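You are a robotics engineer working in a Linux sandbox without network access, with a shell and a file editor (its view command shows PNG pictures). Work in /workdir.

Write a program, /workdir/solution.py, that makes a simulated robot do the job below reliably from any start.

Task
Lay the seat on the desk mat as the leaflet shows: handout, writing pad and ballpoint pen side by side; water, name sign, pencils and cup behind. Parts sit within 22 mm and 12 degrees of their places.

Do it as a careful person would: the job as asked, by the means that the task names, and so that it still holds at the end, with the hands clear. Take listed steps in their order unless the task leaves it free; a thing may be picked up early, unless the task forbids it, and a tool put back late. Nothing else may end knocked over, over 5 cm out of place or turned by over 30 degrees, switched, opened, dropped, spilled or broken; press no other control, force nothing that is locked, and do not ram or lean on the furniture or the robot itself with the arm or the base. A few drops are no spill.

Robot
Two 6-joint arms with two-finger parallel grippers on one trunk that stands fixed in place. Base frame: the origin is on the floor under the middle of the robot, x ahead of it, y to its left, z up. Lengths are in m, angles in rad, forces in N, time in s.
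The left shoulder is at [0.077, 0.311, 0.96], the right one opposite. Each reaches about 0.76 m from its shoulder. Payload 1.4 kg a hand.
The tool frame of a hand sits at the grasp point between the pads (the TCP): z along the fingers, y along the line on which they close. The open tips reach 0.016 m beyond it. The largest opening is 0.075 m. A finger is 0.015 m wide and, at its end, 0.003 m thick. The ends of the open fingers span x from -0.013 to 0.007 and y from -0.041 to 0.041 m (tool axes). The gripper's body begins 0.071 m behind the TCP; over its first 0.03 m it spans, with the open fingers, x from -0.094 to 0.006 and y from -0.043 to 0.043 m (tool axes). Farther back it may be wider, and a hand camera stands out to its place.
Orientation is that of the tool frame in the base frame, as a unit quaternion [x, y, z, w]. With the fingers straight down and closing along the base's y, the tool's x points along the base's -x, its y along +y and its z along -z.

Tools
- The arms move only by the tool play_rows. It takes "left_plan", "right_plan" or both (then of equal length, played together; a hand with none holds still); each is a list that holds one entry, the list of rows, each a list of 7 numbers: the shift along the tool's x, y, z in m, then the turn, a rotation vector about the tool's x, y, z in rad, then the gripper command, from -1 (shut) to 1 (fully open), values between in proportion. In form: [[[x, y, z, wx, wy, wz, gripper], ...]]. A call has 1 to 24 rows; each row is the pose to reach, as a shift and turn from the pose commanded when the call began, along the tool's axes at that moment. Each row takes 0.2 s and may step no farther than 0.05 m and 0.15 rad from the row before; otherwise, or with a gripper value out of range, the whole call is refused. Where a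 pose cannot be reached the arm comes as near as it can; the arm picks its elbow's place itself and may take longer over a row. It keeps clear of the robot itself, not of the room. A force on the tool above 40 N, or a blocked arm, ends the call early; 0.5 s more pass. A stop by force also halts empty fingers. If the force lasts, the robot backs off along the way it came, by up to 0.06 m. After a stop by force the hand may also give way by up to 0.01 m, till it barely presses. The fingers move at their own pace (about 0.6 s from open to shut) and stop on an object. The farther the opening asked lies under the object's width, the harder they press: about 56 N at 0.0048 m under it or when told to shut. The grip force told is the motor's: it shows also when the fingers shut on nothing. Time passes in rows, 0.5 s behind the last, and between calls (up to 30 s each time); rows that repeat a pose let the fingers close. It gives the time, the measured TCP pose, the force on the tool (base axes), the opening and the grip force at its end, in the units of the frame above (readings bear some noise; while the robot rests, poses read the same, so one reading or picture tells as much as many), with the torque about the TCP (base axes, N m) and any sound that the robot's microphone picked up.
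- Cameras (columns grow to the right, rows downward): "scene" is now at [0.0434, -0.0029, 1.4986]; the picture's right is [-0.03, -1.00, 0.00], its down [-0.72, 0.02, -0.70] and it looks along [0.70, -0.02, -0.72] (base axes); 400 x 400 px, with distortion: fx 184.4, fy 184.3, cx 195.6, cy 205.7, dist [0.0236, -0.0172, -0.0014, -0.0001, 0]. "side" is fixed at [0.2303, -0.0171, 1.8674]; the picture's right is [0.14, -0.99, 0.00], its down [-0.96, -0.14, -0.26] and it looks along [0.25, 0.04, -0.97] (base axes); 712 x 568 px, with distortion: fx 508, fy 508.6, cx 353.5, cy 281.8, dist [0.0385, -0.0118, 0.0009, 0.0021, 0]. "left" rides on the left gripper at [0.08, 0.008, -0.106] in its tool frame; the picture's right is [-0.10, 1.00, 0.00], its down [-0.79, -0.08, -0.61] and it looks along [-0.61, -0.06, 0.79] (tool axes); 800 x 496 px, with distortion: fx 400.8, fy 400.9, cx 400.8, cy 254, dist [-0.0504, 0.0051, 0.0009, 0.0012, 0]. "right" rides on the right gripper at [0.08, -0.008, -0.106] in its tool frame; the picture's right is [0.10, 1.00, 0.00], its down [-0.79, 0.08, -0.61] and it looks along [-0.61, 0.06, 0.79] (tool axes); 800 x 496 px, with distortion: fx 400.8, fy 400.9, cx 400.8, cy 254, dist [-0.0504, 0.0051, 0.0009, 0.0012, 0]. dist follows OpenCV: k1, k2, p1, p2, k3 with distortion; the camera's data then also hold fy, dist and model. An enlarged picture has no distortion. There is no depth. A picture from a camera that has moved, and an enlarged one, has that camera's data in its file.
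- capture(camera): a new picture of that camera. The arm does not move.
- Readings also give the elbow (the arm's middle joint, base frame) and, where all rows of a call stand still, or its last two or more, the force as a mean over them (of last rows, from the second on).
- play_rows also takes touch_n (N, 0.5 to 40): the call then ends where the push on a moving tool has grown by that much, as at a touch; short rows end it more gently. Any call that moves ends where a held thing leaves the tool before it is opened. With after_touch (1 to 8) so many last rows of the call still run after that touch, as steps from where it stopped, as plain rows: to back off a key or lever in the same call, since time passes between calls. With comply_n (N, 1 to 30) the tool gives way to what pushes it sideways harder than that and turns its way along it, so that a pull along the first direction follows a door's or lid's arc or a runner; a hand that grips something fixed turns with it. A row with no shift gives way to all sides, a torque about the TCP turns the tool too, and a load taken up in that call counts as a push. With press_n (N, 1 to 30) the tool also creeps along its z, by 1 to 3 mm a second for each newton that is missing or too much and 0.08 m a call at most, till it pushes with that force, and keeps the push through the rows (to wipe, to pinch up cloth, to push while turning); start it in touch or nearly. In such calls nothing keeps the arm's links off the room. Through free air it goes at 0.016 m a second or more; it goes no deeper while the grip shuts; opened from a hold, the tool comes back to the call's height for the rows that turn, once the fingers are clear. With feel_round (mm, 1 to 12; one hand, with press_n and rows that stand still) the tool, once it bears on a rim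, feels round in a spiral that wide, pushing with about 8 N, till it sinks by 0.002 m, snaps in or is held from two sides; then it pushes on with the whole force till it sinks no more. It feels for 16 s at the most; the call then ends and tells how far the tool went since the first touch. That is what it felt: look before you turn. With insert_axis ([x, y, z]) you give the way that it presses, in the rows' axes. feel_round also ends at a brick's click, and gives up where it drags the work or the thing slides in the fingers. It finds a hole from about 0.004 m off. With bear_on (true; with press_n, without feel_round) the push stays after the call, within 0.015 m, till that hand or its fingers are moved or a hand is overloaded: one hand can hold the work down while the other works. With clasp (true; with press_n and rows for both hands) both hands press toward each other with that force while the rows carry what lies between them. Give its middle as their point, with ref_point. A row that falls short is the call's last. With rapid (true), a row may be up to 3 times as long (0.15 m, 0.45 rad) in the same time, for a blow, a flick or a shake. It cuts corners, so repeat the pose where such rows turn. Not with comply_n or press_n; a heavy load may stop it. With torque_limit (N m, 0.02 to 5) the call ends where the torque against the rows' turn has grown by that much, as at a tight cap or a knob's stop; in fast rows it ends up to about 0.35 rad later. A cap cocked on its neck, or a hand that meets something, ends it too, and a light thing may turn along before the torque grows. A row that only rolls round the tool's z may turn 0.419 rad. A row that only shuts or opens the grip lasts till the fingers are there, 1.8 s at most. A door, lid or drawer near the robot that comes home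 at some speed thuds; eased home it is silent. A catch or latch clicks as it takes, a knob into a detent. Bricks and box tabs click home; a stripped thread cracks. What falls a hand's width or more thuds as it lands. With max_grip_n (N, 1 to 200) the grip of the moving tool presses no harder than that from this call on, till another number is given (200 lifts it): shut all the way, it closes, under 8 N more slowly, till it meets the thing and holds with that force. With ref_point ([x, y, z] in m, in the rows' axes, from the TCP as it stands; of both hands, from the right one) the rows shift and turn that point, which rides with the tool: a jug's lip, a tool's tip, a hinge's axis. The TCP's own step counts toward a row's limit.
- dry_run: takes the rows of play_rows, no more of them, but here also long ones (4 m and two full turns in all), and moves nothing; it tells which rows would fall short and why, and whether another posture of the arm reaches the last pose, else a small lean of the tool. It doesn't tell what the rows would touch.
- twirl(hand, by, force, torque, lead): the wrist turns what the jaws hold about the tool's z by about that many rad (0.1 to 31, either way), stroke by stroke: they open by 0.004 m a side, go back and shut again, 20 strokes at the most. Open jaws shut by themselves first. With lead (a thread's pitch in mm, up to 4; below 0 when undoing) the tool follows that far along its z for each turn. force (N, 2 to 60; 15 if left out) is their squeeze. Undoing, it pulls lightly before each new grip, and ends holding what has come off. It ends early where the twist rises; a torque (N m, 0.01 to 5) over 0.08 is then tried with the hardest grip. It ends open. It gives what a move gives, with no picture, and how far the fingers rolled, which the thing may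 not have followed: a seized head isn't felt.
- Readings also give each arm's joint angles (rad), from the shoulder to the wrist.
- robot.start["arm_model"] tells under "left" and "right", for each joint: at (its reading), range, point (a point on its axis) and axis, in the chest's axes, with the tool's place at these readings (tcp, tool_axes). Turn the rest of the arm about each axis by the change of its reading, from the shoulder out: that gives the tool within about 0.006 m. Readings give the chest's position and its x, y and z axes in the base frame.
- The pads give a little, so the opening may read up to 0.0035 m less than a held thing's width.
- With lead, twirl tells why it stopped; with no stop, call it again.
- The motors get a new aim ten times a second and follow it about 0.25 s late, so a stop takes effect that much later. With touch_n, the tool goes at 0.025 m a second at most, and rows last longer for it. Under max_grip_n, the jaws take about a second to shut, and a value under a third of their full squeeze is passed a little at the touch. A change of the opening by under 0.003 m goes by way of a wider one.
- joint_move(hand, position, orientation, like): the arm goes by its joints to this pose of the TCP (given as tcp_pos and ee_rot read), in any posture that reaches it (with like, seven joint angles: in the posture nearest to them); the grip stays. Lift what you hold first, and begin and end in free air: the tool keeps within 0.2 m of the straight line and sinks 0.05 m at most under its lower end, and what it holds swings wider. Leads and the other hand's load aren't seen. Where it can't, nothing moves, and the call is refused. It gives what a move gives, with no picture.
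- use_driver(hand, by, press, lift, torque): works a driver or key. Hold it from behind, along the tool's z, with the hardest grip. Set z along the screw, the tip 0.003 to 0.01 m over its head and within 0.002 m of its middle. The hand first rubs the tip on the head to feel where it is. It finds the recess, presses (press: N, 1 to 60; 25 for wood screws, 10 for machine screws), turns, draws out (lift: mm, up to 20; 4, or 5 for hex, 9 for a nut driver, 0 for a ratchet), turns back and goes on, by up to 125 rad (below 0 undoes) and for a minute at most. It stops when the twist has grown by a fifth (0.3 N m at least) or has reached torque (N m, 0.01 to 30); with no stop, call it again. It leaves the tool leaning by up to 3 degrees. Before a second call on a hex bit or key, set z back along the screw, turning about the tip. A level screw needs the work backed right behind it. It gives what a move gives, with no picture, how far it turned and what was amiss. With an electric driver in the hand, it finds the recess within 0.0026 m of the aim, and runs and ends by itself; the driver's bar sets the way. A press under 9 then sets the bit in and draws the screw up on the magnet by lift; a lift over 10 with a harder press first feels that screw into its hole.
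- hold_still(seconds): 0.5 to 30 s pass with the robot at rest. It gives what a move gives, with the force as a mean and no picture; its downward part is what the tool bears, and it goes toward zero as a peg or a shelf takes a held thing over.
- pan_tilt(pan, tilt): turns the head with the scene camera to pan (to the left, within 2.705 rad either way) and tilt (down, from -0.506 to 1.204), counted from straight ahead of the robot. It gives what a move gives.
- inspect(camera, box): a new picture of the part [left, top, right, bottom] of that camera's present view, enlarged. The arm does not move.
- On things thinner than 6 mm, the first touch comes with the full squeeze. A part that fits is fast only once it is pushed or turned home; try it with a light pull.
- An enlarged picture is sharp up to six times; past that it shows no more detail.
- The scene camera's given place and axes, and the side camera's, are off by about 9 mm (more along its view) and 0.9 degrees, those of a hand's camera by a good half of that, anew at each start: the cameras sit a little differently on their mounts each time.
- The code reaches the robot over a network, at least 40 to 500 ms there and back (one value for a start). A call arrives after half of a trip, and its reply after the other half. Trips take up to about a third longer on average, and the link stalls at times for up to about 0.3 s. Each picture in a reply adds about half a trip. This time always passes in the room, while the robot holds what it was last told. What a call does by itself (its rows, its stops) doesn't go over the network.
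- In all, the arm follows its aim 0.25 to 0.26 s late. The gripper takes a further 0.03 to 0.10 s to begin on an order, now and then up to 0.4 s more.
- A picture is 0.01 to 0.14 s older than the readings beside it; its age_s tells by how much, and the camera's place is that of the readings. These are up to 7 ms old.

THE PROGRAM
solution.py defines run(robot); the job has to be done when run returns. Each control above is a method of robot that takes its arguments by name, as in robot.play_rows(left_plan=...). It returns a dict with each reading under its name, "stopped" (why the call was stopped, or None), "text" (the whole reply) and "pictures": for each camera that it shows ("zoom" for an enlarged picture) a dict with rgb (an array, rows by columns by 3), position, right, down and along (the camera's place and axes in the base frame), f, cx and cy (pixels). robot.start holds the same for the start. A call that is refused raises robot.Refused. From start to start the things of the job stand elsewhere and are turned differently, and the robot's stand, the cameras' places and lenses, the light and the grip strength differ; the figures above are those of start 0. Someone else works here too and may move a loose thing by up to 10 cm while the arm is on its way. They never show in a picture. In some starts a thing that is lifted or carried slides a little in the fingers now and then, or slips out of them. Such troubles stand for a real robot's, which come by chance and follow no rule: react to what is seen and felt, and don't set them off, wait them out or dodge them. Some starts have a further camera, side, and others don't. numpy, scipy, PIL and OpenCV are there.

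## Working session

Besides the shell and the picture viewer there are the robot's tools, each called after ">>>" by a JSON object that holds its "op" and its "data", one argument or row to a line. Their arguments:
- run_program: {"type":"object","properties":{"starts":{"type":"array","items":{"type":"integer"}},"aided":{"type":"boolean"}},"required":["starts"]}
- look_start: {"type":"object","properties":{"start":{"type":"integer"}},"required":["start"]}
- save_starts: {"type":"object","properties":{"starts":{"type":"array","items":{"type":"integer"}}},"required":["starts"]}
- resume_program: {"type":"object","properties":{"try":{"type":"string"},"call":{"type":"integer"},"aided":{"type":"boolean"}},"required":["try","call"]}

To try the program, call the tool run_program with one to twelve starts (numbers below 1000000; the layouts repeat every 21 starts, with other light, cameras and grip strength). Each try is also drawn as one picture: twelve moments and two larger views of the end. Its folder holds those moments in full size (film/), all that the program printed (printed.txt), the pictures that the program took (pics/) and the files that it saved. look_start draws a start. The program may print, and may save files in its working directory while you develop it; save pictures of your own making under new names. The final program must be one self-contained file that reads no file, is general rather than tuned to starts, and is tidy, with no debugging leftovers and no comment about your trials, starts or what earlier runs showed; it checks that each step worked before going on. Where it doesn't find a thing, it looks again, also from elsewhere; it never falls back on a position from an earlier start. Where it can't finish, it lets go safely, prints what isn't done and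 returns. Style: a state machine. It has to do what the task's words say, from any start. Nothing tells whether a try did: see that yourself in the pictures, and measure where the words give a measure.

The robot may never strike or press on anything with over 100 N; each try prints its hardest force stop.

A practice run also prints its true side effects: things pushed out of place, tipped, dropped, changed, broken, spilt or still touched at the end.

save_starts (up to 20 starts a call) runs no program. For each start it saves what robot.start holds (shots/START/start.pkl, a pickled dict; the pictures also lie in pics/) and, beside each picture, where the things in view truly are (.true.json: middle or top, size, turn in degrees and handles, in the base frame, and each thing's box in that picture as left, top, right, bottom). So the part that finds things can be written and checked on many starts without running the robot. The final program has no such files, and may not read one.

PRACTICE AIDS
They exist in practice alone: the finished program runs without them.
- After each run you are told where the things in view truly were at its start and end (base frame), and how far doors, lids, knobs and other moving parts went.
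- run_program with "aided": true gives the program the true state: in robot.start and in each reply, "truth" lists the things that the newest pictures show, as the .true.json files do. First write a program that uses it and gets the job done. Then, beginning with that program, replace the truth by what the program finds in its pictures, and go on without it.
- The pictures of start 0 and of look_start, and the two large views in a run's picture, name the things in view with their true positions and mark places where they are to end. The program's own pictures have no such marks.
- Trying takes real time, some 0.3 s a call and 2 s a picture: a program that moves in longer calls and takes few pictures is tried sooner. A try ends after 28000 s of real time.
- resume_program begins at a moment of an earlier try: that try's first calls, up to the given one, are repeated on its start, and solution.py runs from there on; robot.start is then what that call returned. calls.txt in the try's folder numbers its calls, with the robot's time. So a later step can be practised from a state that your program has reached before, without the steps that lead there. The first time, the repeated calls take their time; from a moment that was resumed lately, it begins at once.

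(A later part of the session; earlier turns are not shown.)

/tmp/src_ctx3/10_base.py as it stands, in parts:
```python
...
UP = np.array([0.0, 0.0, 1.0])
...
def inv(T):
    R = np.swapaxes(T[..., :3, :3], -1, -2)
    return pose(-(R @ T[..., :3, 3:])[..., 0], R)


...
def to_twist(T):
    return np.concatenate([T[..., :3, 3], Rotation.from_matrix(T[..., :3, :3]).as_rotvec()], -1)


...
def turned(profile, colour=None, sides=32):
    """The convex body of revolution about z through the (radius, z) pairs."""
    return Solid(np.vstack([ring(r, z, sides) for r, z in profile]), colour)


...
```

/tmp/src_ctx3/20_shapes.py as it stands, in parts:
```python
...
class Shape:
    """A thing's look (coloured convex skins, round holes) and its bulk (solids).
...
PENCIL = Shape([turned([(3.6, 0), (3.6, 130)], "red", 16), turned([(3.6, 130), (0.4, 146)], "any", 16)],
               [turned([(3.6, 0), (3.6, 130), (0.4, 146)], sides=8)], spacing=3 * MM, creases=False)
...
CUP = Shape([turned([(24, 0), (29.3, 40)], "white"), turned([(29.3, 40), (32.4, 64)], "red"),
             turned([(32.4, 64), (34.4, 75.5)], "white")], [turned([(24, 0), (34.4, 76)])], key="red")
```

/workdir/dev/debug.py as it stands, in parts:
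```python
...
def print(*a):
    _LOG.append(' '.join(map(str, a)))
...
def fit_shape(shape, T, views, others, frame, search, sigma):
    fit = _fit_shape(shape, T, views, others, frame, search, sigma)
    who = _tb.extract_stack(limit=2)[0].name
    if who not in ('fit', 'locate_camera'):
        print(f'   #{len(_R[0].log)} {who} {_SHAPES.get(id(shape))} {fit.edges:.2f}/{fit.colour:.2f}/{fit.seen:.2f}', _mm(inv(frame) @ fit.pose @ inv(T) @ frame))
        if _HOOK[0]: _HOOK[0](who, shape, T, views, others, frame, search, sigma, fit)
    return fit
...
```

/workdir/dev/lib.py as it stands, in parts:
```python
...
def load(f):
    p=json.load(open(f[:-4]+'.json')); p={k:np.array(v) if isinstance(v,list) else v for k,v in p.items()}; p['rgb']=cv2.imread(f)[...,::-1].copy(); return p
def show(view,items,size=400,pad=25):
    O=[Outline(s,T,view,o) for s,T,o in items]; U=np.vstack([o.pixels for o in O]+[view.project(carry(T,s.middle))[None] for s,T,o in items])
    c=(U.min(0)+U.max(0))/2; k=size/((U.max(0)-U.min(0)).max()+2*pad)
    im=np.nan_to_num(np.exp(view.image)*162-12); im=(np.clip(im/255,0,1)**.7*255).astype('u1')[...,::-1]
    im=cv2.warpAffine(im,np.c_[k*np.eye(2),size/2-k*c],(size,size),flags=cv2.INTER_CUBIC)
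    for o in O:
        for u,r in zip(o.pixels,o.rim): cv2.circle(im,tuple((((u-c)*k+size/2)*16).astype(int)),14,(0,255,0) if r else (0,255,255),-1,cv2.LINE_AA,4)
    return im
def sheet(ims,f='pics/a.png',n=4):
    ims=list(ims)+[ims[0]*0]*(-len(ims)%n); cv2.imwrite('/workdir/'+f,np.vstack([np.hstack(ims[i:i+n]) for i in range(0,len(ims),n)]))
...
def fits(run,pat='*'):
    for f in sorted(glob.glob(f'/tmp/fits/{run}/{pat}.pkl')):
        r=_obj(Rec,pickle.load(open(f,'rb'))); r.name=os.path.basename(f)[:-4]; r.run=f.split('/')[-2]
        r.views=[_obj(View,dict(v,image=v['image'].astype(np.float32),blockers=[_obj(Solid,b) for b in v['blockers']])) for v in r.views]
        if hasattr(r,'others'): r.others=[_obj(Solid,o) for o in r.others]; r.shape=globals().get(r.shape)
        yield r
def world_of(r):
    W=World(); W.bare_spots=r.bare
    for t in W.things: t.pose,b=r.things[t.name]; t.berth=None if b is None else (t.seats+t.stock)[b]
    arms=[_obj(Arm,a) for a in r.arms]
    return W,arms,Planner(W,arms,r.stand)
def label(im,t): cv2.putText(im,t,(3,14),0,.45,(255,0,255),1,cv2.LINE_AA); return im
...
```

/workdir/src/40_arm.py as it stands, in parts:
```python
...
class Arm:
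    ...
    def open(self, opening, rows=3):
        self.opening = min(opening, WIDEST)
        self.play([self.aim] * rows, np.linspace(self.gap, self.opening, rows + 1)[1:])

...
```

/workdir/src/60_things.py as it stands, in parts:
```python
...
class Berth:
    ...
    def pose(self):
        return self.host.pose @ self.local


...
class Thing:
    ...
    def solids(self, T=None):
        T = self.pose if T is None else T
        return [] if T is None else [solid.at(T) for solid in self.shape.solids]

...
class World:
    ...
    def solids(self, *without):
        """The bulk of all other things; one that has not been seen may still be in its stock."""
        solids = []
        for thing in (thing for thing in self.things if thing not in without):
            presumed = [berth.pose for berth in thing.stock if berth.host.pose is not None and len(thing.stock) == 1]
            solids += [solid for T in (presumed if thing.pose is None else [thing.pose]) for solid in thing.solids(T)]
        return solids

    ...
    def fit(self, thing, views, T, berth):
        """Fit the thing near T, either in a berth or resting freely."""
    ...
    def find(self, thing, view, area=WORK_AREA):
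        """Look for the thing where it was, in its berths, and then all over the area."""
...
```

```bash
cd /workdir && cat src/30_vision.py
```

```text
# ---------------------------------------------------------------- fitting shapes to pictures

TABLE_GREY = 150.0
BLACK_LEVEL = 12.0


def colour_match(pixels, colours):
    """How well (0 to 1) pixels of a View lie within the ranges of these colour numbers."""
    red, green, blue = np.moveaxis(pixels, -1, 0)
    ranges = COLOUR_RANGES[colours]
    miss = 0
    for k, (value, soft) in enumerate((((red + green + blue) / 3, 0.25), (red - green, 0.06), (blue - green, 0.06))):
        miss = np.maximum(miss, np.maximum(ranges[..., k, 0] - value, value - ranges[..., k, 1]) / soft)
    return np.nan_to_num(np.clip(1 - miss, 0, 1))


class View:
    """A picture with its camera's pose in the world; pixels are logarithms of the colour over the table's."""

    def __init__(self, picture, camera, table_colour=TABLE_GREY, blockers=()):
        balanced = picture["rgb"] * np.float32(TABLE_GREY / table_colour)
        self.image = np.log((balanced + BLACK_LEVEL) / (TABLE_GREY + BLACK_LEVEL)).astype(np.float32)
        self.camera, self.blockers = camera, list(blockers)
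        self.focal = np.array([picture["f"], picture.get("fy", picture["f"])])
        self.centre = np.array([picture["cx"], picture["cy"]]) - 0.5
        self.dist = np.array(picture.get("dist", np.zeros(5)), float)
        self.size = np.array(self.image.shape[1::-1])

    @property
    def eye(self):
        return self.camera[:3, 3]

    def project(self, points):
        local = (points - self.eye) @ self.camera[:3, :3]
        depth = np.maximum(local[..., 2], 1e-3)
        x, y = local[..., 0] / depth, local[..., 1] / depth
        if self.dist.any():
            k1, k2, p1, p2, k3 = self.dist
            x, y = np.clip(x, -4, 4), np.clip(y, -4, 4)
            r = np.minimum(x * x + y * y, 2.5)
            scale = 1 + r * (k1 + r * (k2 + r * k3))
            x, y = (x * scale + 2 * p1 * x * y + p2 * (r + 2 * x * x),
                    y * scale + 2 * p2 * x * y + p1 * (r + 2 * y * y))
        return np.stack([x, y], -1) * self.focal + self.centre

    def sample(self, pixels):
        """Colours at pixels (..., 2); NaN outside the picture."""
        flat = pixels.reshape(-1, 2).astype(np.float32)
        rows = np.pad(flat, ((0, 1024 - len(flat) % 1024), (0, 0))).reshape(-1, 1024, 2)
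        values = cv2.remap(self.image, rows, None, cv2.INTER_LINEAR, borderValue=(np.nan,) * 3)
        return values.reshape(-1, 3)[:len(flat)].reshape(pixels.shape[:-1] + (3,))

    def without(self, solids):
        """The view with these solids painted out."""
        covered = np.zeros(self.image.shape[:2], np.uint8)
        for solid in solids:
            corners = np.clip(self.project(solid.corners), -5000, 5000).astype(np.int32)
            cv2.fillConvexPoly(covered, cv2.convexHull(corners), 1)
        view = copy.copy(self)
        view.image = np.where(covered[..., None], np.float32(np.nan), self.image)
        return view

    def sees(self, points, solids=()):
        pixels = self.project(points)
        seen = np.all((pixels > 3) & (pixels < self.size - 4), axis=1)
        for solid in itertools.chain(self.blockers, solids):
            seen[seen] = ~solid.hides(points[seen], self.eye)
        return seen


class Outline:
    """The edge points of a shape that a view shows, and the picture's edges across them."""

    def __init__(self, shape, T, view, others):
        to_eye = carry(inv(T), view.eye) - shape.edge
        front_a, front_b = (np.sum(to_eye * face, 1) > 0 for face in (shape.face_a, shape.face_b))
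        chosen = np.flatnonzero((front_a != front_b) | (front_a & shape.sharp))
        for skin in shape.skins:
            chosen = chosen[~skin.hides(shape.edge[chosen], carry(inv(T), view.eye))]
        self.possible = len(chosen)
        chosen = chosen[view.sees(carry(T, shape.edge[chosen]), others)]
        self.view, self.local, self.contrast = view, shape.edge[chosen], shape.contrast
        self.rim = (front_a != front_b)[chosen]
        self.colour = np.where(self.rim, shape.edge_colour[chosen], 0)
        self.points = carry(T, self.local)
        self.pixels = view.project(self.points)
        self.scale = view.focal[0] / np.maximum((self.points - view.eye) @ view.camera[:3, 2], 0.02)
        self.along = unit(view.project(carry(T, self.local + 1e-4 * shape.tangent[chosen])) - self.pixels)
        outward = view.project(carry(T, self.local + 1e-4 * (shape.face_a + shape.face_b)[chosen])) - self.pixels
        normal = self.along[:, ::-1] * [1, -1]
        self.normal = normal * np.where(np.sum(normal * outward, 1) < 0, -1, 1)[:, None]

    def strength(self, reach):
        """Edge strength at the offsets -reach..reach (pixels), less where the colour inside is wrong."""
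        steps = np.arange(-reach - 3, reach + 4)
        lines = self.pixels[:, None] + self.normal[:, None] * steps[:, None]
        profile = sum(self.view.sample(lines + side * self.along[:, None]) for side in (-1.5, 0, 1.5)) / 3
        change = np.nan_to_num(norm(profile[:, 4:-2] - profile[:, 2:-4]))
        match = colour_match(profile, self.colour[:, None])
        inside = np.maximum(match[:, :-6], match[:, 1:-5])
        lasting = np.nan_to_num(norm(profile[:, 6:] - profile[:, :-6]))
        return np.minimum(change, 0.2 * change + lasting), 0.3 + inside * (0.7 - 0.3 * match[:, 6:])

    def slopes(self, frame):
        """Pixels that each point moves across its edge for a twist of the shape in this frame."""
        moved = carry(frame @ from_twist(1e-5 * np.eye(6)) @ inv(frame), self.points)
        return np.sum((self.view.project(moved) - self.pixels) * self.normal, -1).T / 1e-5

    def nearest_edges(self, width):
        """Offset (pixels) and contrast of the likeliest edge near each point."""
        width = np.maximum(width * self.scale, 1.5)
        reach = int(min(2 * width.max(), 30)) + 1
        change, fitting = self.strength(reach)
        before, peak, after = change[:, :-2], change[:, 1:-1], change[:, 2:]
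        steps = np.arange(1 - reach, reach)
        merit = ((peak >= before) & (peak > after)) * peak / (peak + 2 * self.contrast) * fitting[:, 1:-1]
        best = np.argmax(merit * np.exp(-0.5 * (steps / width[:, None]) ** 2), 1)
        at = np.arange(len(best)), best
        fine = 0.5 * (before[at] - after[at]) / np.minimum(before[at] - 2 * peak[at] + after[at], -1e-6)
        return steps[best] + np.clip(fine, -0.5, 0.5), np.where(merit[at] > 0, peak[at] * fitting[:, 1:-1][at], 0)


@dataclass
class Fit:
    pose: np.ndarray
    edges: float = 0.0      # share of the visible outline that lies on an edge of the picture
    colour: float = 0.0     # share of the visible surface that has the right colour
    seen: float = 0.0       # share of the edges that nothing hides
    information: np.ndarray = None

    @property
    def quality(self):
        return self.edges * np.sqrt(self.colour) * min(1.0, self.seen / 0.25)


def best_twist(outlines, frame, search):
    """The twist, on a grid within +-search, that lays the outlines on the most edges."""
    counts = np.where(search > 0, {1: 81, 2: 41, 3: 21}.get(np.count_nonzero(search), 11), 1)
    twists = grid(*[np.linspace(-half, half, count) for half, count in zip(search, counts)])
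    score = 0
    for outline in outlines:
        slopes = outline.slopes(frame)
        travel = np.abs(slopes) * search
        reach = int(min(travel.sum(1).max(), 150)) + 2
        change, fitting = outline.strength(reach)
        merit = change ** 2 / (change ** 2 + outline.contrast ** 2) * fitting * np.where(outline.rim, 1, 0.5)[:, None]
        blur = 2 * int(np.median(travel.max(1)) / counts.max() + 0.5) + 1
        merit = uniform_filter1d(maximum_filter1d(merit, blur, axis=1), blur + 2, axis=1)
        merit[:, [0, -1]] = 0
        some = np.arange(0, len(merit), len(merit) // 300 + 1)
        offsets = np.clip(np.rint(twists @ slopes[some].T).astype(int) + reach, 0, 2 * reach)
        score = score + merit[some, offsets].mean(1)
    return twists[np.argmax(score - 0.01 * norm(twists / np.maximum(search, 1e-9)) ** 2)]


def surface_match(shape, T, views, others):
    """How well the visible surface has its colours; each colour counts alike unless little of it shows."""
    shown, matched = np.zeros((2, len(COLOURS)))
    for view in views:
        facing = np.sum(unit(carry(inv(T), view.eye) - shape.spot) * shape.spot_normal, 1) - 0.2
        chosen = np.flatnonzero((facing > 0) & (shape.spot_colour > 0))
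        chosen = chosen[view.sees(carry(T, shape.spot[chosen]), [skin.at(T) for skin in shape.skins] + others)]
        colours = shape.spot_colour[chosen]
        match = colour_match(view.sample(view.project(carry(T, shape.spot[chosen]))), colours)
        np.add.at(shown, colours, facing[chosen])
        np.add.at(matched, colours, facing[chosen] * match)
    return float((np.sum(matched / (shown + 5)) + 0.05) / (np.sum(shown / (shown + 5)) + 0.1))


def fit_shape(shape, T, views, others, frame, search, sigma):
    """Fit a shape near pose T to the views' edges.

    search and sigma are twists in the given frame: how far to look, and how far the pose may give afterwards.
    """
    search, sigma = np.asarray(search, float), np.asarray(sigma, float)
    given = np.zeros(6)
    for width in ([None] if search.any() else []) + [2 * MM, 1.2 * MM, 0.7 * MM, 0.5 * MM]:
        outlines = [Outline(shape, T, view, others) for view in views]
        seen = max(len(outline.points) / max(outline.possible, 1) for outline in outlines)
        outlines = [outline for outline in outlines if outline.rim.sum() >= 8]
        if not outlines:
            return Fit(T)
        if width is None:
            step = best_twist(outlines, frame, search)
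        else:
            slopes = np.vstack([outline.slopes(frame) for outline in outlines])
            offset, contrast = np.hstack([outline.nearest_edges(width) for outline in outlines])
            scale = np.hstack([outline.scale for outline in outlines])
            step = np.zeros(6)
            for _ in range(5):
                miss = (offset - slopes @ step) / np.maximum(0.6 * width * scale, 0.6)
                weight = contrast ** 2 / (contrast ** 2 + 0.6 * shape.contrast ** 2) / (1 + miss ** 2) ** 2
                information = slopes.T * weight @ slopes
                step = np.linalg.solve(information + np.diag(sigma ** -2.0),
                                       slopes.T @ (weight * offset) - given / sigma ** 2)
            given += step
        T = frame @ from_twist(step) @ inv(frame) @ T
        frame = frame @ from_twist(step)
    on_edge = (np.abs(offset - slopes @ step) < np.maximum(0.8 * MM * scale, 1.2)) * np.clip(2 * contrast / shape.contrast, 0, 1)
    edges = on_edge[np.hstack([outline.rim for outline in outlines])].mean()
    return Fit(T, float(edges), surface_match(shape, T, views, others), seen, information)


def likely_poses(shape, attitude, yaws, view, lookalikes, area, count=6):
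    """The poses on the table, in this attitude, at which the picture has the shape's colours and other ones round it."""
    key = carry(attitude, shape.spot[shape.spot_colour == shape.key].mean(0))
    view = view.without(lookalikes)
    step = 12 * MM if shape.radius > 0.1 else 4 * MM
    seeds = grid(*[np.arange(low, high, step) for low, high in zip(*area[:, :2])], [key[2]])
    if len(seeds) * len(yaws) > 50000:
        seeds = seeds[colour_match(view.sample(view.project(seeds)), shape.key) > 0.7]
    seeds = seeds[view.sees(seeds)]
    if not len(seeds):
        return []
    seeds = seeds[::len(seeds) * len(yaws) // 50000 + 1]
    groups = [np.flatnonzero(shape.spot_colour == colour) for colour in set(shape.spot_colour) - {0}]
    groups = [group[::len(group) // 50 + 1] for group in groups]
    corners = carry(attitude, shape.corners)
    outward = unit(ring(1, 0, 24))
    sides = ConvexHull(corners[:, :2] - key[:2]).equations
    reach = ((7 * MM - sides[:, 2]) / np.maximum(outward[:, :2] @ sides[:, :2].T, 1e-9)).min(1)
    probes = [(carry(attitude, shape.spot[group]) - key, shape.spot_normal[group] @ attitude[:3, :3].T,
               shape.spot_colour[group], 1 / len(groups)) for group in groups]
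    probes.append((outward * reach[:, None] - key[2] * UP, unit(outward * corners[:, 2].max() + 0.012 * UP),
                   shape.key, -0.4))
    scores, to_eye = np.zeros((len(yaws), len(seeds))), unit(view.eye - seeds)
    for score, R in zip(scores, turn("z", yaws)):
        for points, normals, colours, weight in probes:
            facing = to_eye @ carry(R, normals).T > 0.2
            match = colour_match(view.sample(view.project(seeds[:, None] + carry(R, points))), colours)
            score += weight * np.sum(match * facing, 1) / np.maximum(facing.sum(1), 1)
    poses = []
    while len(poses) < count and scores.max() > 0.25:
        yaw, seed = np.unravel_index(scores.argmax(), scores.shape)
        poses.append(pose(seeds[seed]) @ turn("z", yaws[yaw]) @ pose(-key) @ attitude)
        scores[np.ix_(np.cos(yaws - yaws[yaw]) > 0.9, norm(seeds - seeds[seed]) < 0.014 + 0.1 * shape.radius)] = 0
    return poses


def mat_border(offset):
    """Points all round the mat, this far outside its edge."""
    half = MAT.skins[0].high
    t = np.linspace(-0.95, 0.95, 24)
    sides = [np.c_[np.full(24, s * (half[0] + offset)), t * half[1]] for s in (-1, 1)]
    sides += [np.c_[t * half[0], np.full(24, s * (half[1] + offset))] for s in (-1, 1)]
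    return np.c_[np.vstack(sides), np.full(96, half[2])]


def likeliest_mat(view, poses, offset):
    """The one of the poses at which the picture is dark inside the mat's edge and light outside."""
    inside, outside = (view.sample(view.project(carry(poses, mat_border(side * offset)))).mean(-1) for side in (-1, 1))
    return poses[np.argmax(np.nan_to_num(np.clip(outside - inside, -0.2, 0.6)).sum(1))]


def locate_camera(view, others, slack):
    """Correct the view's camera pose, which may be turned by up to slack, on the mat's edges."""
    plain = copy.copy(view)     # without the mat's thin light seam, which would pass for its edge
    opened = cv2.morphologyEx(np.nan_to_num(view.image, nan=9), cv2.MORPH_OPEN, np.ones((5, 5), np.uint8))
    plain.image = opened + 0 * view.image
    guess = np.eye(4)
    if slack > 2 * DEG:
        angles = np.arange(-slack, slack, 1.1 * DEG)
        twists = grid([0], [0], [0], angles, angles, angles)
        guess = likeliest_mat(view, view.camera @ from_twist(twists) @ inv(view.camera), 14 * MM)
    for search in ([0, 0, 0.012, 0.02, 0.02, 0.02], np.zeros(6)):
        fit = fit_shape(MAT, guess, [plain], others, view.camera, search, [0.008] * 3 + [0.02] * 3)
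        guess = fit.pose
    view.camera = inv(fit.pose) @ view.camera
    return fit


def table_colour(picture, camera):
    """The table's red, green and blue round the mat."""
    view = View(picture, camera)
    samples = view.sample(view.project(mat_border(15 * MM)))
    samples = samples[np.isfinite(samples[:, 0])]
    samples = samples[samples.mean(1) >= np.percentile(samples.mean(1), 30)]
    return np.exp(np.median(samples, 0)) * (TABLE_GREY + BLACK_LEVEL) - BLACK_LEVEL


def stated_camera(picture):
    axes = np.stack([picture["right"], picture["down"], picture["along"]], 1)
    return pose(picture["position"], Rotation.from_matrix(axes).as_matrix())


def stitch(tiles):
    """One picture from enlarged pictures of the same camera."""
    focal = tiles[0]["f"]
    boxes = np.array([(np.array([0, 0, *tile["rgb"].shape[1::-1]]) - [tile["cx"], tile["cy"]] * 2) * focal / tile["f"]
                      for tile in tiles])
    corner = boxes[:, :2].min(0)
    width, height = np.ceil(boxes[:, 2:].max(0) - corner).astype(int)
    whole = np.full((height, width, 3), np.nan, np.float32)
    for tile, place in zip(tiles, boxes):
        scale = focal / tile["f"]
        warp = np.c_[scale * np.eye(2), place[:2] - corner + (scale - 1) / 2]
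        part = cv2.warpAffine(tile["rgb"].astype(np.float32), warp, (width, height), borderValue=(np.nan,) * 3)
        np.copyto(whole, part, where=np.isfinite(part))
    return {"rgb": whole, "f": focal, "cx": -corner[0], "cy": -corner[1]}
```

```bash
cd /workdir && cat > dev/g3.py <<'E'
from lib import *
ims=[]
for run in ('014_start51','014_start42','014_start44'):
  for r in list(fits(run,'*survey'))[2:3]:
    W,arms,P=world_of(r); v=r.views[0]; p=W.parts[7]; p.pose=W.parts[8].pose=None
    for b in p.stock:
        f=W.fit(p,[v],b.pose,b); print(run,f.edges,f.colour,f.seen,f.quality,to_twist(inv(b.pose)@f.pose)*1e3)
        ims.append(show(v,[(PENCIL,f.pose,W.solids(p))],450,12))
sheet(ims,n=3)
E
python dev/g3.py
```

```text
014_start51 0.55 0.8864980891473853 0.7339449541284404 0.517847151162468 [ 0.07  0.06 -0.   -3.01 -6.13 -0.  ]
014_start51 0.55 0.7973108162774759 0.7339449541284404 0.4911074443784542 [ 0.12  0.12 -0.   -1.2  -4.98 -0.02]
014_start42 0.9375 0.8845634672427165 0.7339449541284404 0.8817303215163318 [-0.12 -0.16 -0.    5.13  2.25 -0.06]
014_start42 0.975 0.8308968985022773 0.7339449541284404 0.8887470754600136 [-0.11 -0.16 -0.    4.84  3.11 -0.07]
014_start44 1.0 0.9292042890244555 0.7339449541284404 0.9639524308929645 [ 0.09  0.08 -0.01  8.2   2.21 -0.03]
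014_start44 1.0 0.9310092937113377 0.7339449541284404 0.9648882286106187 [ 0.06  0.06 -0.01  9.05  4.25 -0.05]
```

View /workdir/pics/a.png

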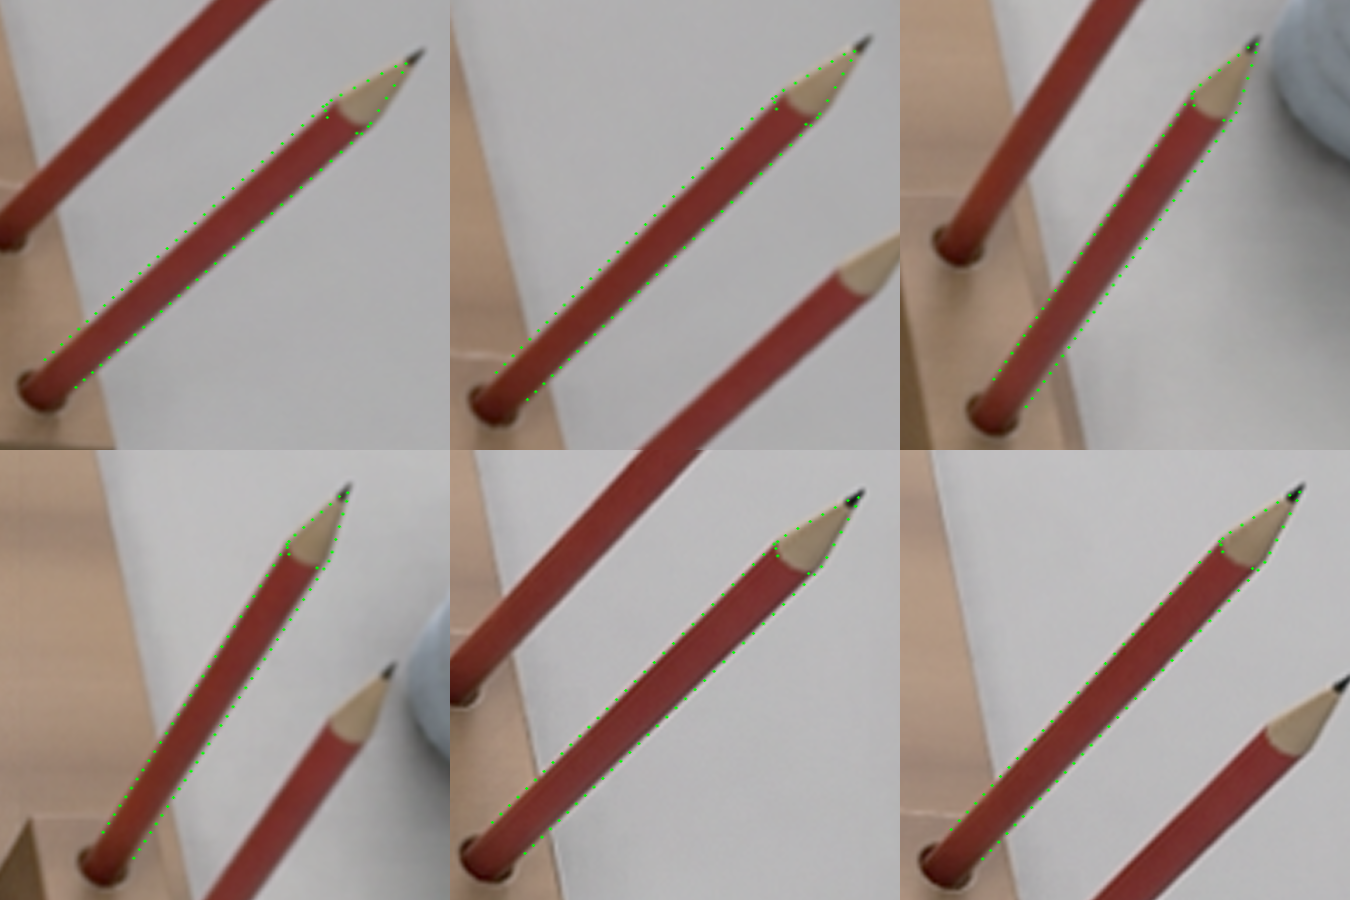

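```bash
cd /workdir && grep -v "sight_f" runs/014_start42/log.txt | awk '/pick first pencil/{f=1} f' | cut -c1-110 | head -84 | sed 's/<genexpr>/held/; s/  */ /g'
```

```text
#449 t600 pick first pencil right h-47t55>h30t55 PLACE [-139. -409. 8.]>[118. -82. 9.]
 #452 sight PENCIL 1.00/0.87/0.77 [-2.6 4.7 0.4 0. 0. -0.2]
 lag pick [-1.5 1. 0.5]
#457 t618 carry gap 6.3
#458 t622 insert 
 #469 sight BLOCK 0.96/0.88/0.27 [-0.8 2.2 0. 0. 0. -0. ]
 #469 sight BLOCK 0.96/0.82/0.98 [-0.1 -0.1 0.2 -0. 0. 0. ]
 #469 sight BLOCK 0.90/0.80/0.84 [ 1.2 1.2 0.5 0.3 -0. 0.3]
 #469 sight BLOCK 0.97/0.85/0.98 [-1.6 -0.6 1. -0.1 0.1 -0.1]
 #469 held PENCIL 0.90/0.83/0.52 [-0. 0.4 2.1 0. 0.3 0. ]
 #469 held PENCIL 0.87/0.83/0.54 [1.3 0.4 3.1 0.1 0.5 0. ]
 lag enter [-0.4 -0. 1.2]
 lag enter [0.1 0. 0.8]
#488 t657 choose off [ 71. 1. -76.] False
#512 t657 pick second pencil right h-32t55>h32t55 PLACE [-103. -410. 8.]>[119. -81. 9.]
 #515 sight PENCIL 0.99/0.89/0.78 [-4. 3.6 0.6 0. 0. -0.4]
 lag pick [-0.8 0.4 -0.5]
#520 t684 carry gap 6.3
#521 t688 insert 
 #532 sight BLOCK 0.88/0.82/0.29 [ 3.3 2.3 0.1 0.1 -0.1 0.2]
 #532 sight BLOCK 0.91/0.80/0.98 [-2.9 0.3 0.3 0. -0. 0.1]
 #532 sight BLOCK 0.71/0.79/0.80 [ 0.7 1.2 0.5 -0.1 -0.4 0.6]
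 #532 sight BLOCK 0.73/0.80/0.99 [ 1.3 0.6 0.1 0. -0.1 -0. ]
 #532 held PENCIL 0.66/0.59/0.56 [-1.1 -0.6 0.5 -0. 0.5 -0. ]
 #532 held PENCIL 0.84/0.59/0.60 [ 6.2 -3.4 4. -0.1 0.5 -0. ]
 #541 sight BLOCK 0.82/0.76/0.29 [ 3.8 4.9 0.2 0. -0. 0. ]
 #541 sight BLOCK 0.86/0.81/0.28 [-3.9 2.7 0.1 0. -0. 0.1]
 #541 sight BLOCK 0.65/0.83/0.99 [ 1.2 -0.8 -0. 0. -0.1 0.2]
 #541 sight BLOCK 0.57/0.75/0.78 [-0.1 0.1 -0. 0.1 -0.2 0.3]
 #541 held PENCIL 0.73/0.65/0.55 [ 0.6 -1.1 0.6 -0.2 -0.1 0.3]
 #541 held PENCIL 0.90/0.75/0.56 [-5.5 -0.4 6.8 0.1 4.9 -0.2]
 lag enter [ 2.5 -0. 3.2]
 lag enter [10.6 2.8 18.4]
 lag enter [1.8 0.8 4.1]
 lag enter [2.3 0. 4.6]
 #557 sight BLOCK 0.74/0.72/0.34 [ 2.9 6.2 -0.1 -0. -0. -0. ]
 #557 sight BLOCK 0.78/0.77/0.96 [-3.9 -0.5 0. 0. -0. -0.1]
 #557 sight BLOCK 0.73/0.75/0.86 [-2. 4. -0.5 0.1 0.2 0.1]
 #557 sight BLOCK 0.88/0.81/0.97 [ 1. 1.9 0.3 -0.1 0. 0.1]
 #557 held PENCIL 0.71/0.66/0.73 [-1.6 0.8 -0.4 -0.2 -0.8 -0.1]
 #557 held PENCIL 0.69/0.65/0.67 [ 4. 0.6 -0.1 -0.1 -3.1 0.2]
 lag enter [3.2 0.6 5.5]
 lag enter [2.9 0.4 5.2]
 lag enter [2.2 0.2 4.8]
 #572 sight BLOCK 0.70/0.75/0.34 [ 5.1 3.1 0.2 0. -0. 0.1]
 #572 sight BLOCK 0.86/0.83/0.27 [-5.1 4.8 0. 0. -0. 0.1]
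 #572 sight BLOCK 0.54/0.84/0.98 [ 3. -1.8 0.1 0. -0. 0.1]
 #572 sight BLOCK 0.54/0.75/0.80 [-1.5 -1. -0. 0.1 -0.1 0.1]
 #572 held PENCIL 0.87/0.76/0.54 [ 0.8 -1.7 1.1 0.1 0. -0. ]
 #572 held PENCIL 0.97/0.77/0.54 [ 1.5 -1.6 2.7 0. -2.7 -0.1]
 #581 sight BLOCK 0.71/0.71/0.38 [ 5.9 2.6 0.1 0. -0. 0. ]
 #581 sight BLOCK 0.67/0.77/0.98 [-5.1 2.9 -0.2 -0. -0. 0.1]
 #581 sight BLOCK 0.59/0.72/0.82 [-2. -0.8 -0. 0.1 0.1 0.2]
 #581 sight BLOCK 0.56/0.83/0.98 [ 1.4 -1. 0.2 0. -0. 0. ]
 #581 held PENCIL 0.89/0.92/0.53 [-1.3 -0.7 1.5 -0. -1.1 0.1]
 #581 held PENCIL 0.90/0.94/0.53 [-9.3 0.4 12.5 0.3 6.7 -0.4]
 lag enter [1. 0.2 2.6]
 lag enter [ 9.2 3.2 18.2]
 lag enter [ 0.9 -0.3 2.5]
 lag enter [ 8.8 3.4 18.6]
 lag enter [0.3 0.2 2. ]
 lag enter [ 9.8 5.1 17.5]
INSERT: the second pencil does not go into the pencil block
#591 t793 recover 
#609 t804 redirect 
#609 t804 carry gap 6.6
#610 t809 insert 
 #621 sight BLOCK 0.77/0.82/0.24 [ 1.8 2.5 0. 0. -0. 0. ]
 #621 sight BLOCK 0.92/0.74/0.99 [-0.5 -0.1 0.1 0.1 0.1 -0.1]
 #621 sight BLOCK 0.58/0.74/0.87 [-0.8 3.1 -0.1 -0.1 -0.1 0.1]
 #621 sight BLOCK 0.85/0.84/0.99 [-1.1 -1.7 0.2 0.1 -0.1 0. ]
 #621 held PENCIL 0.34/0.37/0.45 [ 0.1 0.5 0.3 -0.4 -0.4 0.5]
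 #621 held PENCIL 0.74/0.84/0.55 [-12.7 4.2 7.3 0.1 9. -0.1]
 #630 sight BLOCK 0.86/0.79/0.56 [-0.4 1.4 -0.1 -0.1 -0.1 0.2]
 #630 sight BLOCK 0.68/0.80/0.77 [-0.5 2.1 0. -0. 0. 0.1]
 #630 sight BLOCK 0.71/0.84/0.94 [-1.3 -1.7 0.1 0. -0.1 0.1]
 #630 sight BLOCK 0.52/0.78/0.86 [-2.3 3.9 0. -0.1 0. 0.1]
 #630 held PENCIL 0.44/0.66/0.62 [ 0.4 -0.5 1.2 -0.4 0.3 1. ]
 #630 held PENCIL 0.87/0.77/0.89 [-4.9 4.1 3.1 -0. 6.8 -0.3]
 #639 sight BLOCK 0.94/0.89/0.56 [-2.2 2.7 0.7 0.2 -0. -0. ]
 #639 sight BLOCK 0.92/0.84/0.65 [ 0.5 0.4 0.2 0. -0. 0.2]
 #639 sight BLOCK 0.83/0.80/0.82 [ 0.2 2.4 0.3 -0.2 -0.7 0.5]
 #639 sight BLOCK 0.85/0.81/0.95 [-4. -1.4 0.7 0.1 0. 0. ]
 #639 held PENCIL 0.48/0.40/1.00 [-2. 0.8 -0.2 -0.4 -0.3 0.5]
```

```bash
cd /workdir && cat > dev/g3.py <<'E'
from lib import *
ims=[]
for r in fits('014_start42','0488*survey'):
    W,arms,P=world_of(r); v=r.views[0]; p=W.parts[7]; W.find(W.parts[6],v)
    for T in (p.pose,p.berth.pose):
        b=p.berth; f=W.fit(p,[v],T,b); print(f.edges,f.colour,f.seen,f.quality,to_twist(inv(b.pose)@f.pose)*1e3)
    ims.append(show(v,[(PENCIL,f.pose,W.solids(p))],370,12))
for r in list(fits('014_start51','*CUP'))[:3:2]+list(fits('014_start52','*CUP'))[:1]:
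    for v in r.views: ims.append(label(show(v,[(r.shape,r.pose,r.others)],370),r.name))
for r in list(fits('014_start51','*sight_HOLDER'))[2:6]:
    for v in r.views: ims.append(label(show(v,[(r.shape,r.pose,r.others)],370,50),r.name))
sheet(ims,n=4)
E
python dev/g3.py; grep -v "sight_f" runs/014_start51/log.txt | awk '/pick cup [rl]/{f=1} f' | cut -c1-110 | head -22 | sed 's/<genexpr>/held/; s/  */ /g'
```

```text
0.7191011235955056 0.7198711041023257 0.7946428571428571 0.6101229169532829 [   0.82   -0.97   -0.    -15.19   36.42 2858.29]
0.5212205323831056 0.7954502042409275 0.8037383177570093 0.4648662472702431 [  0.08  -0.    -0.   -20.84   2.16  -0.02]
#698 t934 pick cup right h60t52>h2t56 PLACE [-102. 323. 5.]>[ 108. -152. 6.]
 #702 sight CUP 0.52/0.78/0.88 [ 3.2 2.9 0.3 -0. 0. 0.6]
 lag pick [0.5 1.4 2. ]
#707 t954 carry gap 60.9
#709 t962 insert 
 #720 sight HOLDER 0.85/0.30/0.15 [-2.9 1. 0. 0. 0. 0. ]
 #720 sight HOLDER 0.85/0.57/0.70 [-0.2 -0.1 -0. 0. 0. -0. ]
 #720 sight HOLDER 0.83/0.60/0.55 [ 1.4 -1.1 -0.3 -0. -0. -0.1]
 #720 sight HOLDER 0.75/0.65/0.83 [-1.5 0.8 -0.1 0. -0. 0. ]
 #720 held CUP 0.45/0.78/0.81 [ 2.5 0.6 -1.5 0.8 -2. -1.1]
 #720 held CUP 0.55/0.75/0.89 [ 3.4 4. -5.1 -0.4 0. 0.5]
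INSERT: the cup is not to be seen over the cup holder
#720 t978 recover 
#736 t989 redirect 
#736 t989 carry gap 61.0
#737 t994 insert 
 #748 sight HOLDER 0.93/0.46/0.15 [-2.1 2.2 0.1 0. -0. 0. ]
 #748 sight HOLDER 0.83/0.60/0.69 [-0. -0. -0. 0. 0. -0.1]
 #748 sight HOLDER 0.68/0.61/0.42 [ 1.2 0.8 -0.1 -0. 0. 0. ]
 #748 sight HOLDER 0.59/0.70/0.83 [-3.1 1.2 -0.3 0.1 -0. 0.1]
 #748 held CUP 0.66/0.62/0.52 [-0.8 0.2 -0.1 -0.1 1.3 0.1]
 #748 held CUP 0.76/0.75/0.63 [ 5.4 -1.9 2.1 -0.5 -3.1 0.6]
```

View /workdir/pics/a.png

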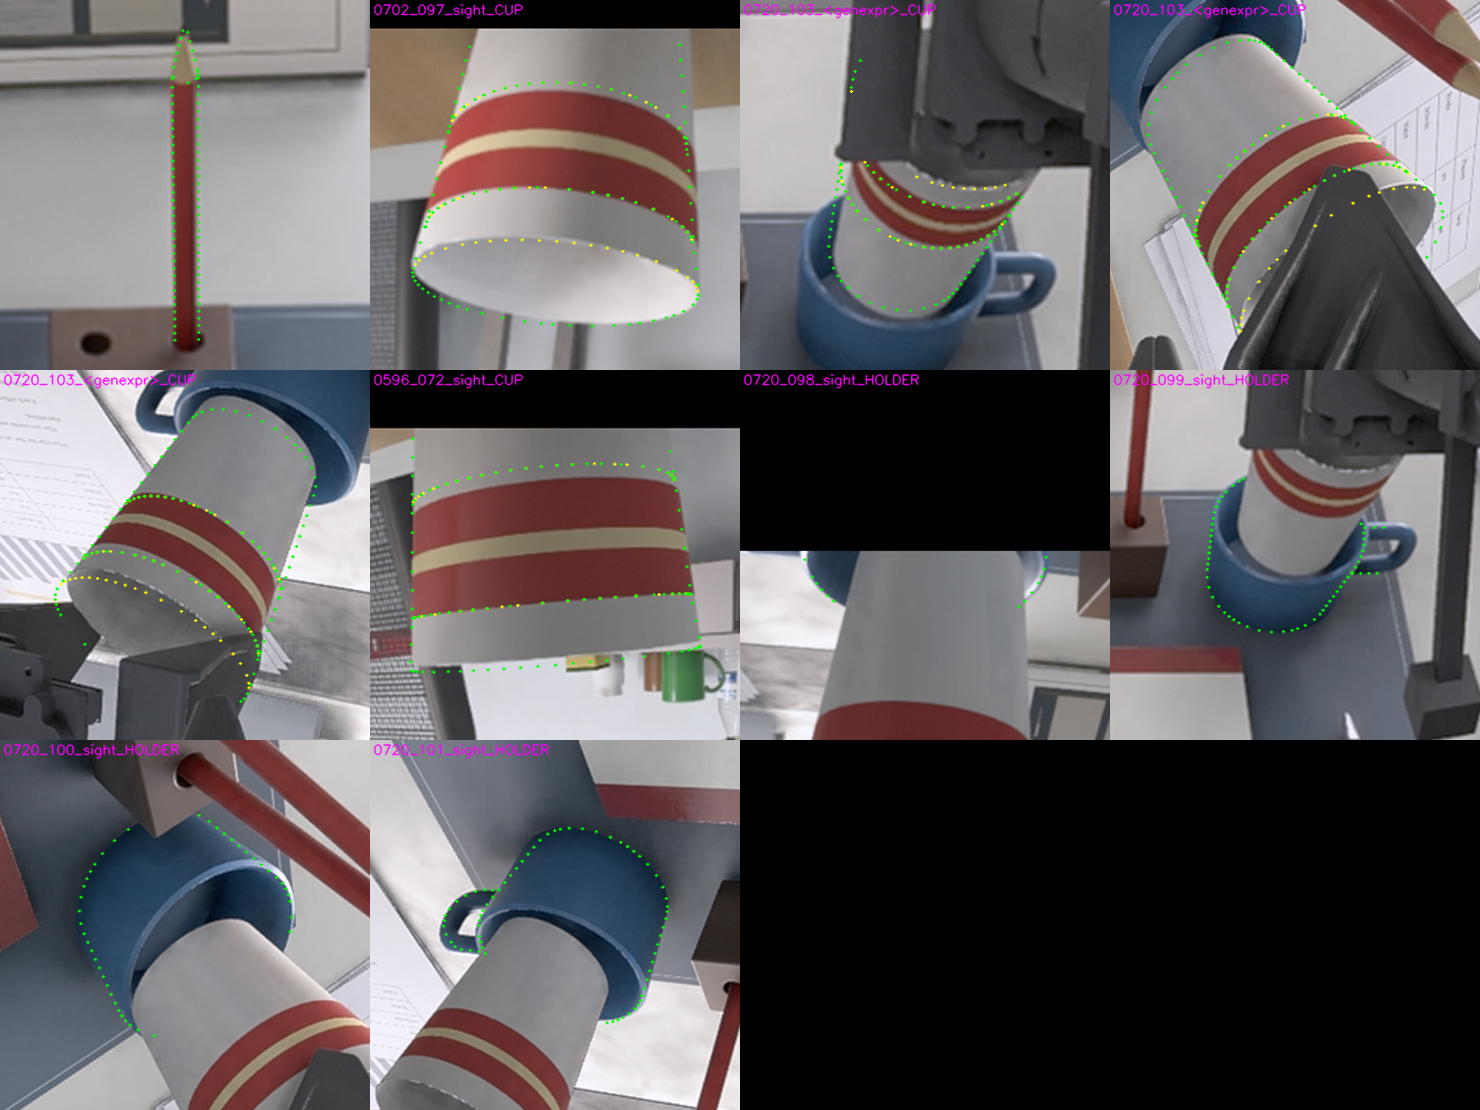

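```bash
cd /workdir && for d in runs/008* runs/009* runs/014*; do f=$d/log.txt; [ -f $f ] || f=$d/printed.txt; awk -v d=$d '/ pick /&&!/lag/{n++; last=$0} /left the tool/{print d, "lift", n, substr(last,1,60), "|", substr($0,1,60)}' $f; done; grep -n -A12 "left the tool" runs/014_start44/log.txt | cut -c1-130 | head -14; python - <<'E'
import pickle
for s in (44,52):
    L=pickle.load(open(f'/workdir/runs/014_start{s}/record.pkl','rb'))
    for i,(n,k,r) in enumerate(L):
        if isinstance(r,dict) and r.get('stopped'): print(i,[l for l in r['text'].split('\n') if 'left_' not in l and 'chest' not in l]); print([ (L[j][2]['right_finger_gap'],L[j][2]['right_tcp_pos']) for j in range(i-1,i+3)])
E
```

```text
runs/009_start23 lift 3 #151 t248 pick handout right h-6t20>h-0t67 PLACE [ -55. -264 | PICK: the right arm was stopped: stopped in row 6 (right han
runs/009_start23 lift 11 #375 t599 pick bottle right h-15t92>h30t90 PLACE [ 150. -242 | CARRY: the right arm was stopped: stopped in row 8 (right ha
runs/009_start29 lift 5 #227 t303 pick sign foot left h-105t5>h90t5 PLACE [109. 120. | CARRY: the left arm was stopped: stopped in row 12 (left han
runs/014_start44 lift 3 #156 t208 pick handout right h-6t20>h-0t67 PLACE [ -54. -263 | PICK: the right arm was stopped: stopped in row 8 (right han
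runs/014_start52 lift 2 #127 t177 pick handout right h-1t10>h-0t65 PLACE [ -73. -258 | CARRY: the right arm was stopped: stopped in row 17 (right h
27:PICK: the right arm was stopped: stopped in row 8 (right hand): the held thing left the tool; the commanded pose is now the mea
28-#164 t227 recover 
29-#181 t234 choose  off [ -13. -373.   77.] True
30-#181 t234 pick handout right h-6t20>h-0t67 PLACE [ -53. -263.   82.]>[-40. 119.  34.]
31-   #184 sight HANDOUT 0.83/0.91/0.48 [-2.2  8.3  0.1 -0.   0.1 -0.1]
32-   lag pick [-0.5  0.7  1. ]
33-#189 t253 carry gap 3.3
34-   #191 <genexpr> HANDOUT 0.43/0.82/0.95 [ 1.9 -0.2 -0.7  0.5  0.3  1. ]
35-   #191 <genexpr> HANDOUT 1.00/0.88/0.96 [ 6.7 -0.2  8.   0.7 -0.   0. ]
36-#191 t258 lay 
37-#210 t275 choose  off [ 2. 11. -0.] False
38-#210 t275 pick pad right h-6t21>h-0t67 PLACE [ -59. -309.   82.]>[-40. -55.  34.]
39-   #213 sight PAD 0.83/0.50/0.52 [-2.8  8.3  0.1 -0.1 -0.2  0.1]
163 ['time: 226.9', 'right_tcp_pos: [0.5073, -0.2868, 0.9566]', 'right_ee_rot: [0.071, 0.984, -0.002, 0.163]', 'right_contact_force: [1.1, -0.5, 1.4]', 'right_ft_torque: [0.0, 0.08, -0.03]', 'right_finger_gap: 0.0', 'right_grasp_force: 38.5', 'right_joint angles: [0.026, 0.559, 0.0, 1.197, 1.061, 1.606, 0.166]', 'right_elbow: [0.2201, -0.298, 1.1824]', "right joints allow a turn about the tool's z of: [1.92, -2.269]", 'head pan, tilt: [-0.002, 1.051]', 'stopped in row 8 (right hand): the held thing left the tool; the commanded pose is now the measured one']
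[(0.0037, [0.5075, -0.2864, 0.9034]), (0.0, [0.5073, -0.2868, 0.9566]), (0.0, [0.5073, -0.2865, 0.9566]), (0.0, [0.5073, -0.2865, 0.9566])]
135 ['time: 202.2', 'right_tcp_pos: [0.5111, 0.1318, 0.8552]', 'right_ee_rot: [0.01, 0.83, 0.55, 0.093]', 'right_contact_force: [-1.1, -1.1, -0.1]', 'right_ft_torque: [-0.01, -0.02, -0.04]', 'right_finger_gap: 0.0004', 'right_grasp_force: 39.4', 'right_joint angles: [0.532, 1.1, 0.0, 1.19, -0.162, 0.794, 1.004]', 'right_elbow: [0.2804, -0.1712, 1.0819]', "right joints allow a turn about the tool's z of: [1.047, -3.142]", 'head pan, tilt: [-0.002, 1.052]', 'stopped in row 17 (right hand): the held thing left the tool; the commanded pose is now the measured one']
[(0.0037, [0.4922, -0.1812, 0.9703]), (0.0004, [0.5111, 0.1318, 0.8552]), (0.0004, [0.511, 0.1318, 0.8551]), (0.0004, [0.511, 0.1318, 0.8551])]
```

```bash
cd /workdir && cat > dev/g4.py <<'E'
from lib import *
from scipy.optimize import minimize
R=[r for r in fits('014*','*sight_CUP')]+[r for r in fits('014_start51','*genexpr*CUP')][1:8:2]
def mk(p): return Shape([turned([(p[0],0),(p[1],p[2])],'white'),turned([(p[1],p[2]),(p[3],p[4])],'red'),turned([(p[3],p[4]),(p[5],p[6])],'white')],key='red')
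def full(x):
    r0,r1,h,a,b=x; f=lambda z:r0+(r1-r0)*z/h
    return [r0,f(a),a,f(b),b,r1,h]
items=[[r.pose,v,r.others] for r in R for v in r.views if v.size[0]==800 or len(r.views)==1]
def ev(x,upd=False):
    S=mk(full(x)); e=[]
    for it in items:
        T,v,o=it; f=fit_shape(S,T,[v],o,T@pose(.04*UP),np.zeros(6),[.002]*3+[.03]*3); e.append(f.edges)
        if upd: it[0]=f.pose
    return np.array(e)
x=np.array([24,34.3,75.5,41.5,64.]); ev(x,True); print(len(items))
for rnd in range(3):
    best=ev(x,True).mean()
    for k in range(5):
        for d in (1,-1):
            while True:
                y=x.copy(); y[k]+=d*(.5 if k>1 else .3); e=ev(y).mean()
                if e>best: best,x=e,y
                else: break
    print(x,best)
print(full(x),ev(x))
E
time python dev/g4.py; grep -A8 '"guest cup"' shots/0/pics/000_scene.true.json | tr -d ' \n' | cut -c1-10; python -c "
import json
for t in json.load(open('shots/4/pics/000_scene.true.json'))['things']: print(t['name'],t.get('size'))"
```

```text
9
[23.4 34.3 74.  42.5 64. ] 0.8266263995000597
[23.4 34.3 74.  42.5 64. ] 0.8266263995000597
[23.4 33.7 73.5 43.  64. ] 0.8289420855788622
[np.float64(23.4), np.float64(29.425850340136055), np.float64(43.0), np.float64(32.3687074829932), np.float64(64.0), np.float64(33.7), np.float64(73.5)] [0.95 1.   0.99 0.95 0.95 0.7  0.75 0.73 0.44]
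{"time_s":
handout booklet [0.148, 0.21, 0.004]
blank writing pad [0.148, 0.21, 0.006]
ballpoint pen [0.012, 0.014, 0.141]
sign foot [0.12, 0.036, 0.022]
name plate [0.16, 0.003, 0.08]
sealed water bottle [0.051, 0.051, 0.134]
pencil block [0.056, 0.03, 0.034]
pencil [0.007, 0.007, 0.146]
pencil [0.007, 0.007, 0.146]
cup holder [0.095, 0.066, 0.036]
guest cup [0.069, 0.067, 0.076]
serving board [0.12, 0.33, 0.017]
paper sorter [0.2, 0.22, 0.043]
real	0m13.654s
user	0m13.257s
sys	0m0.220s
```

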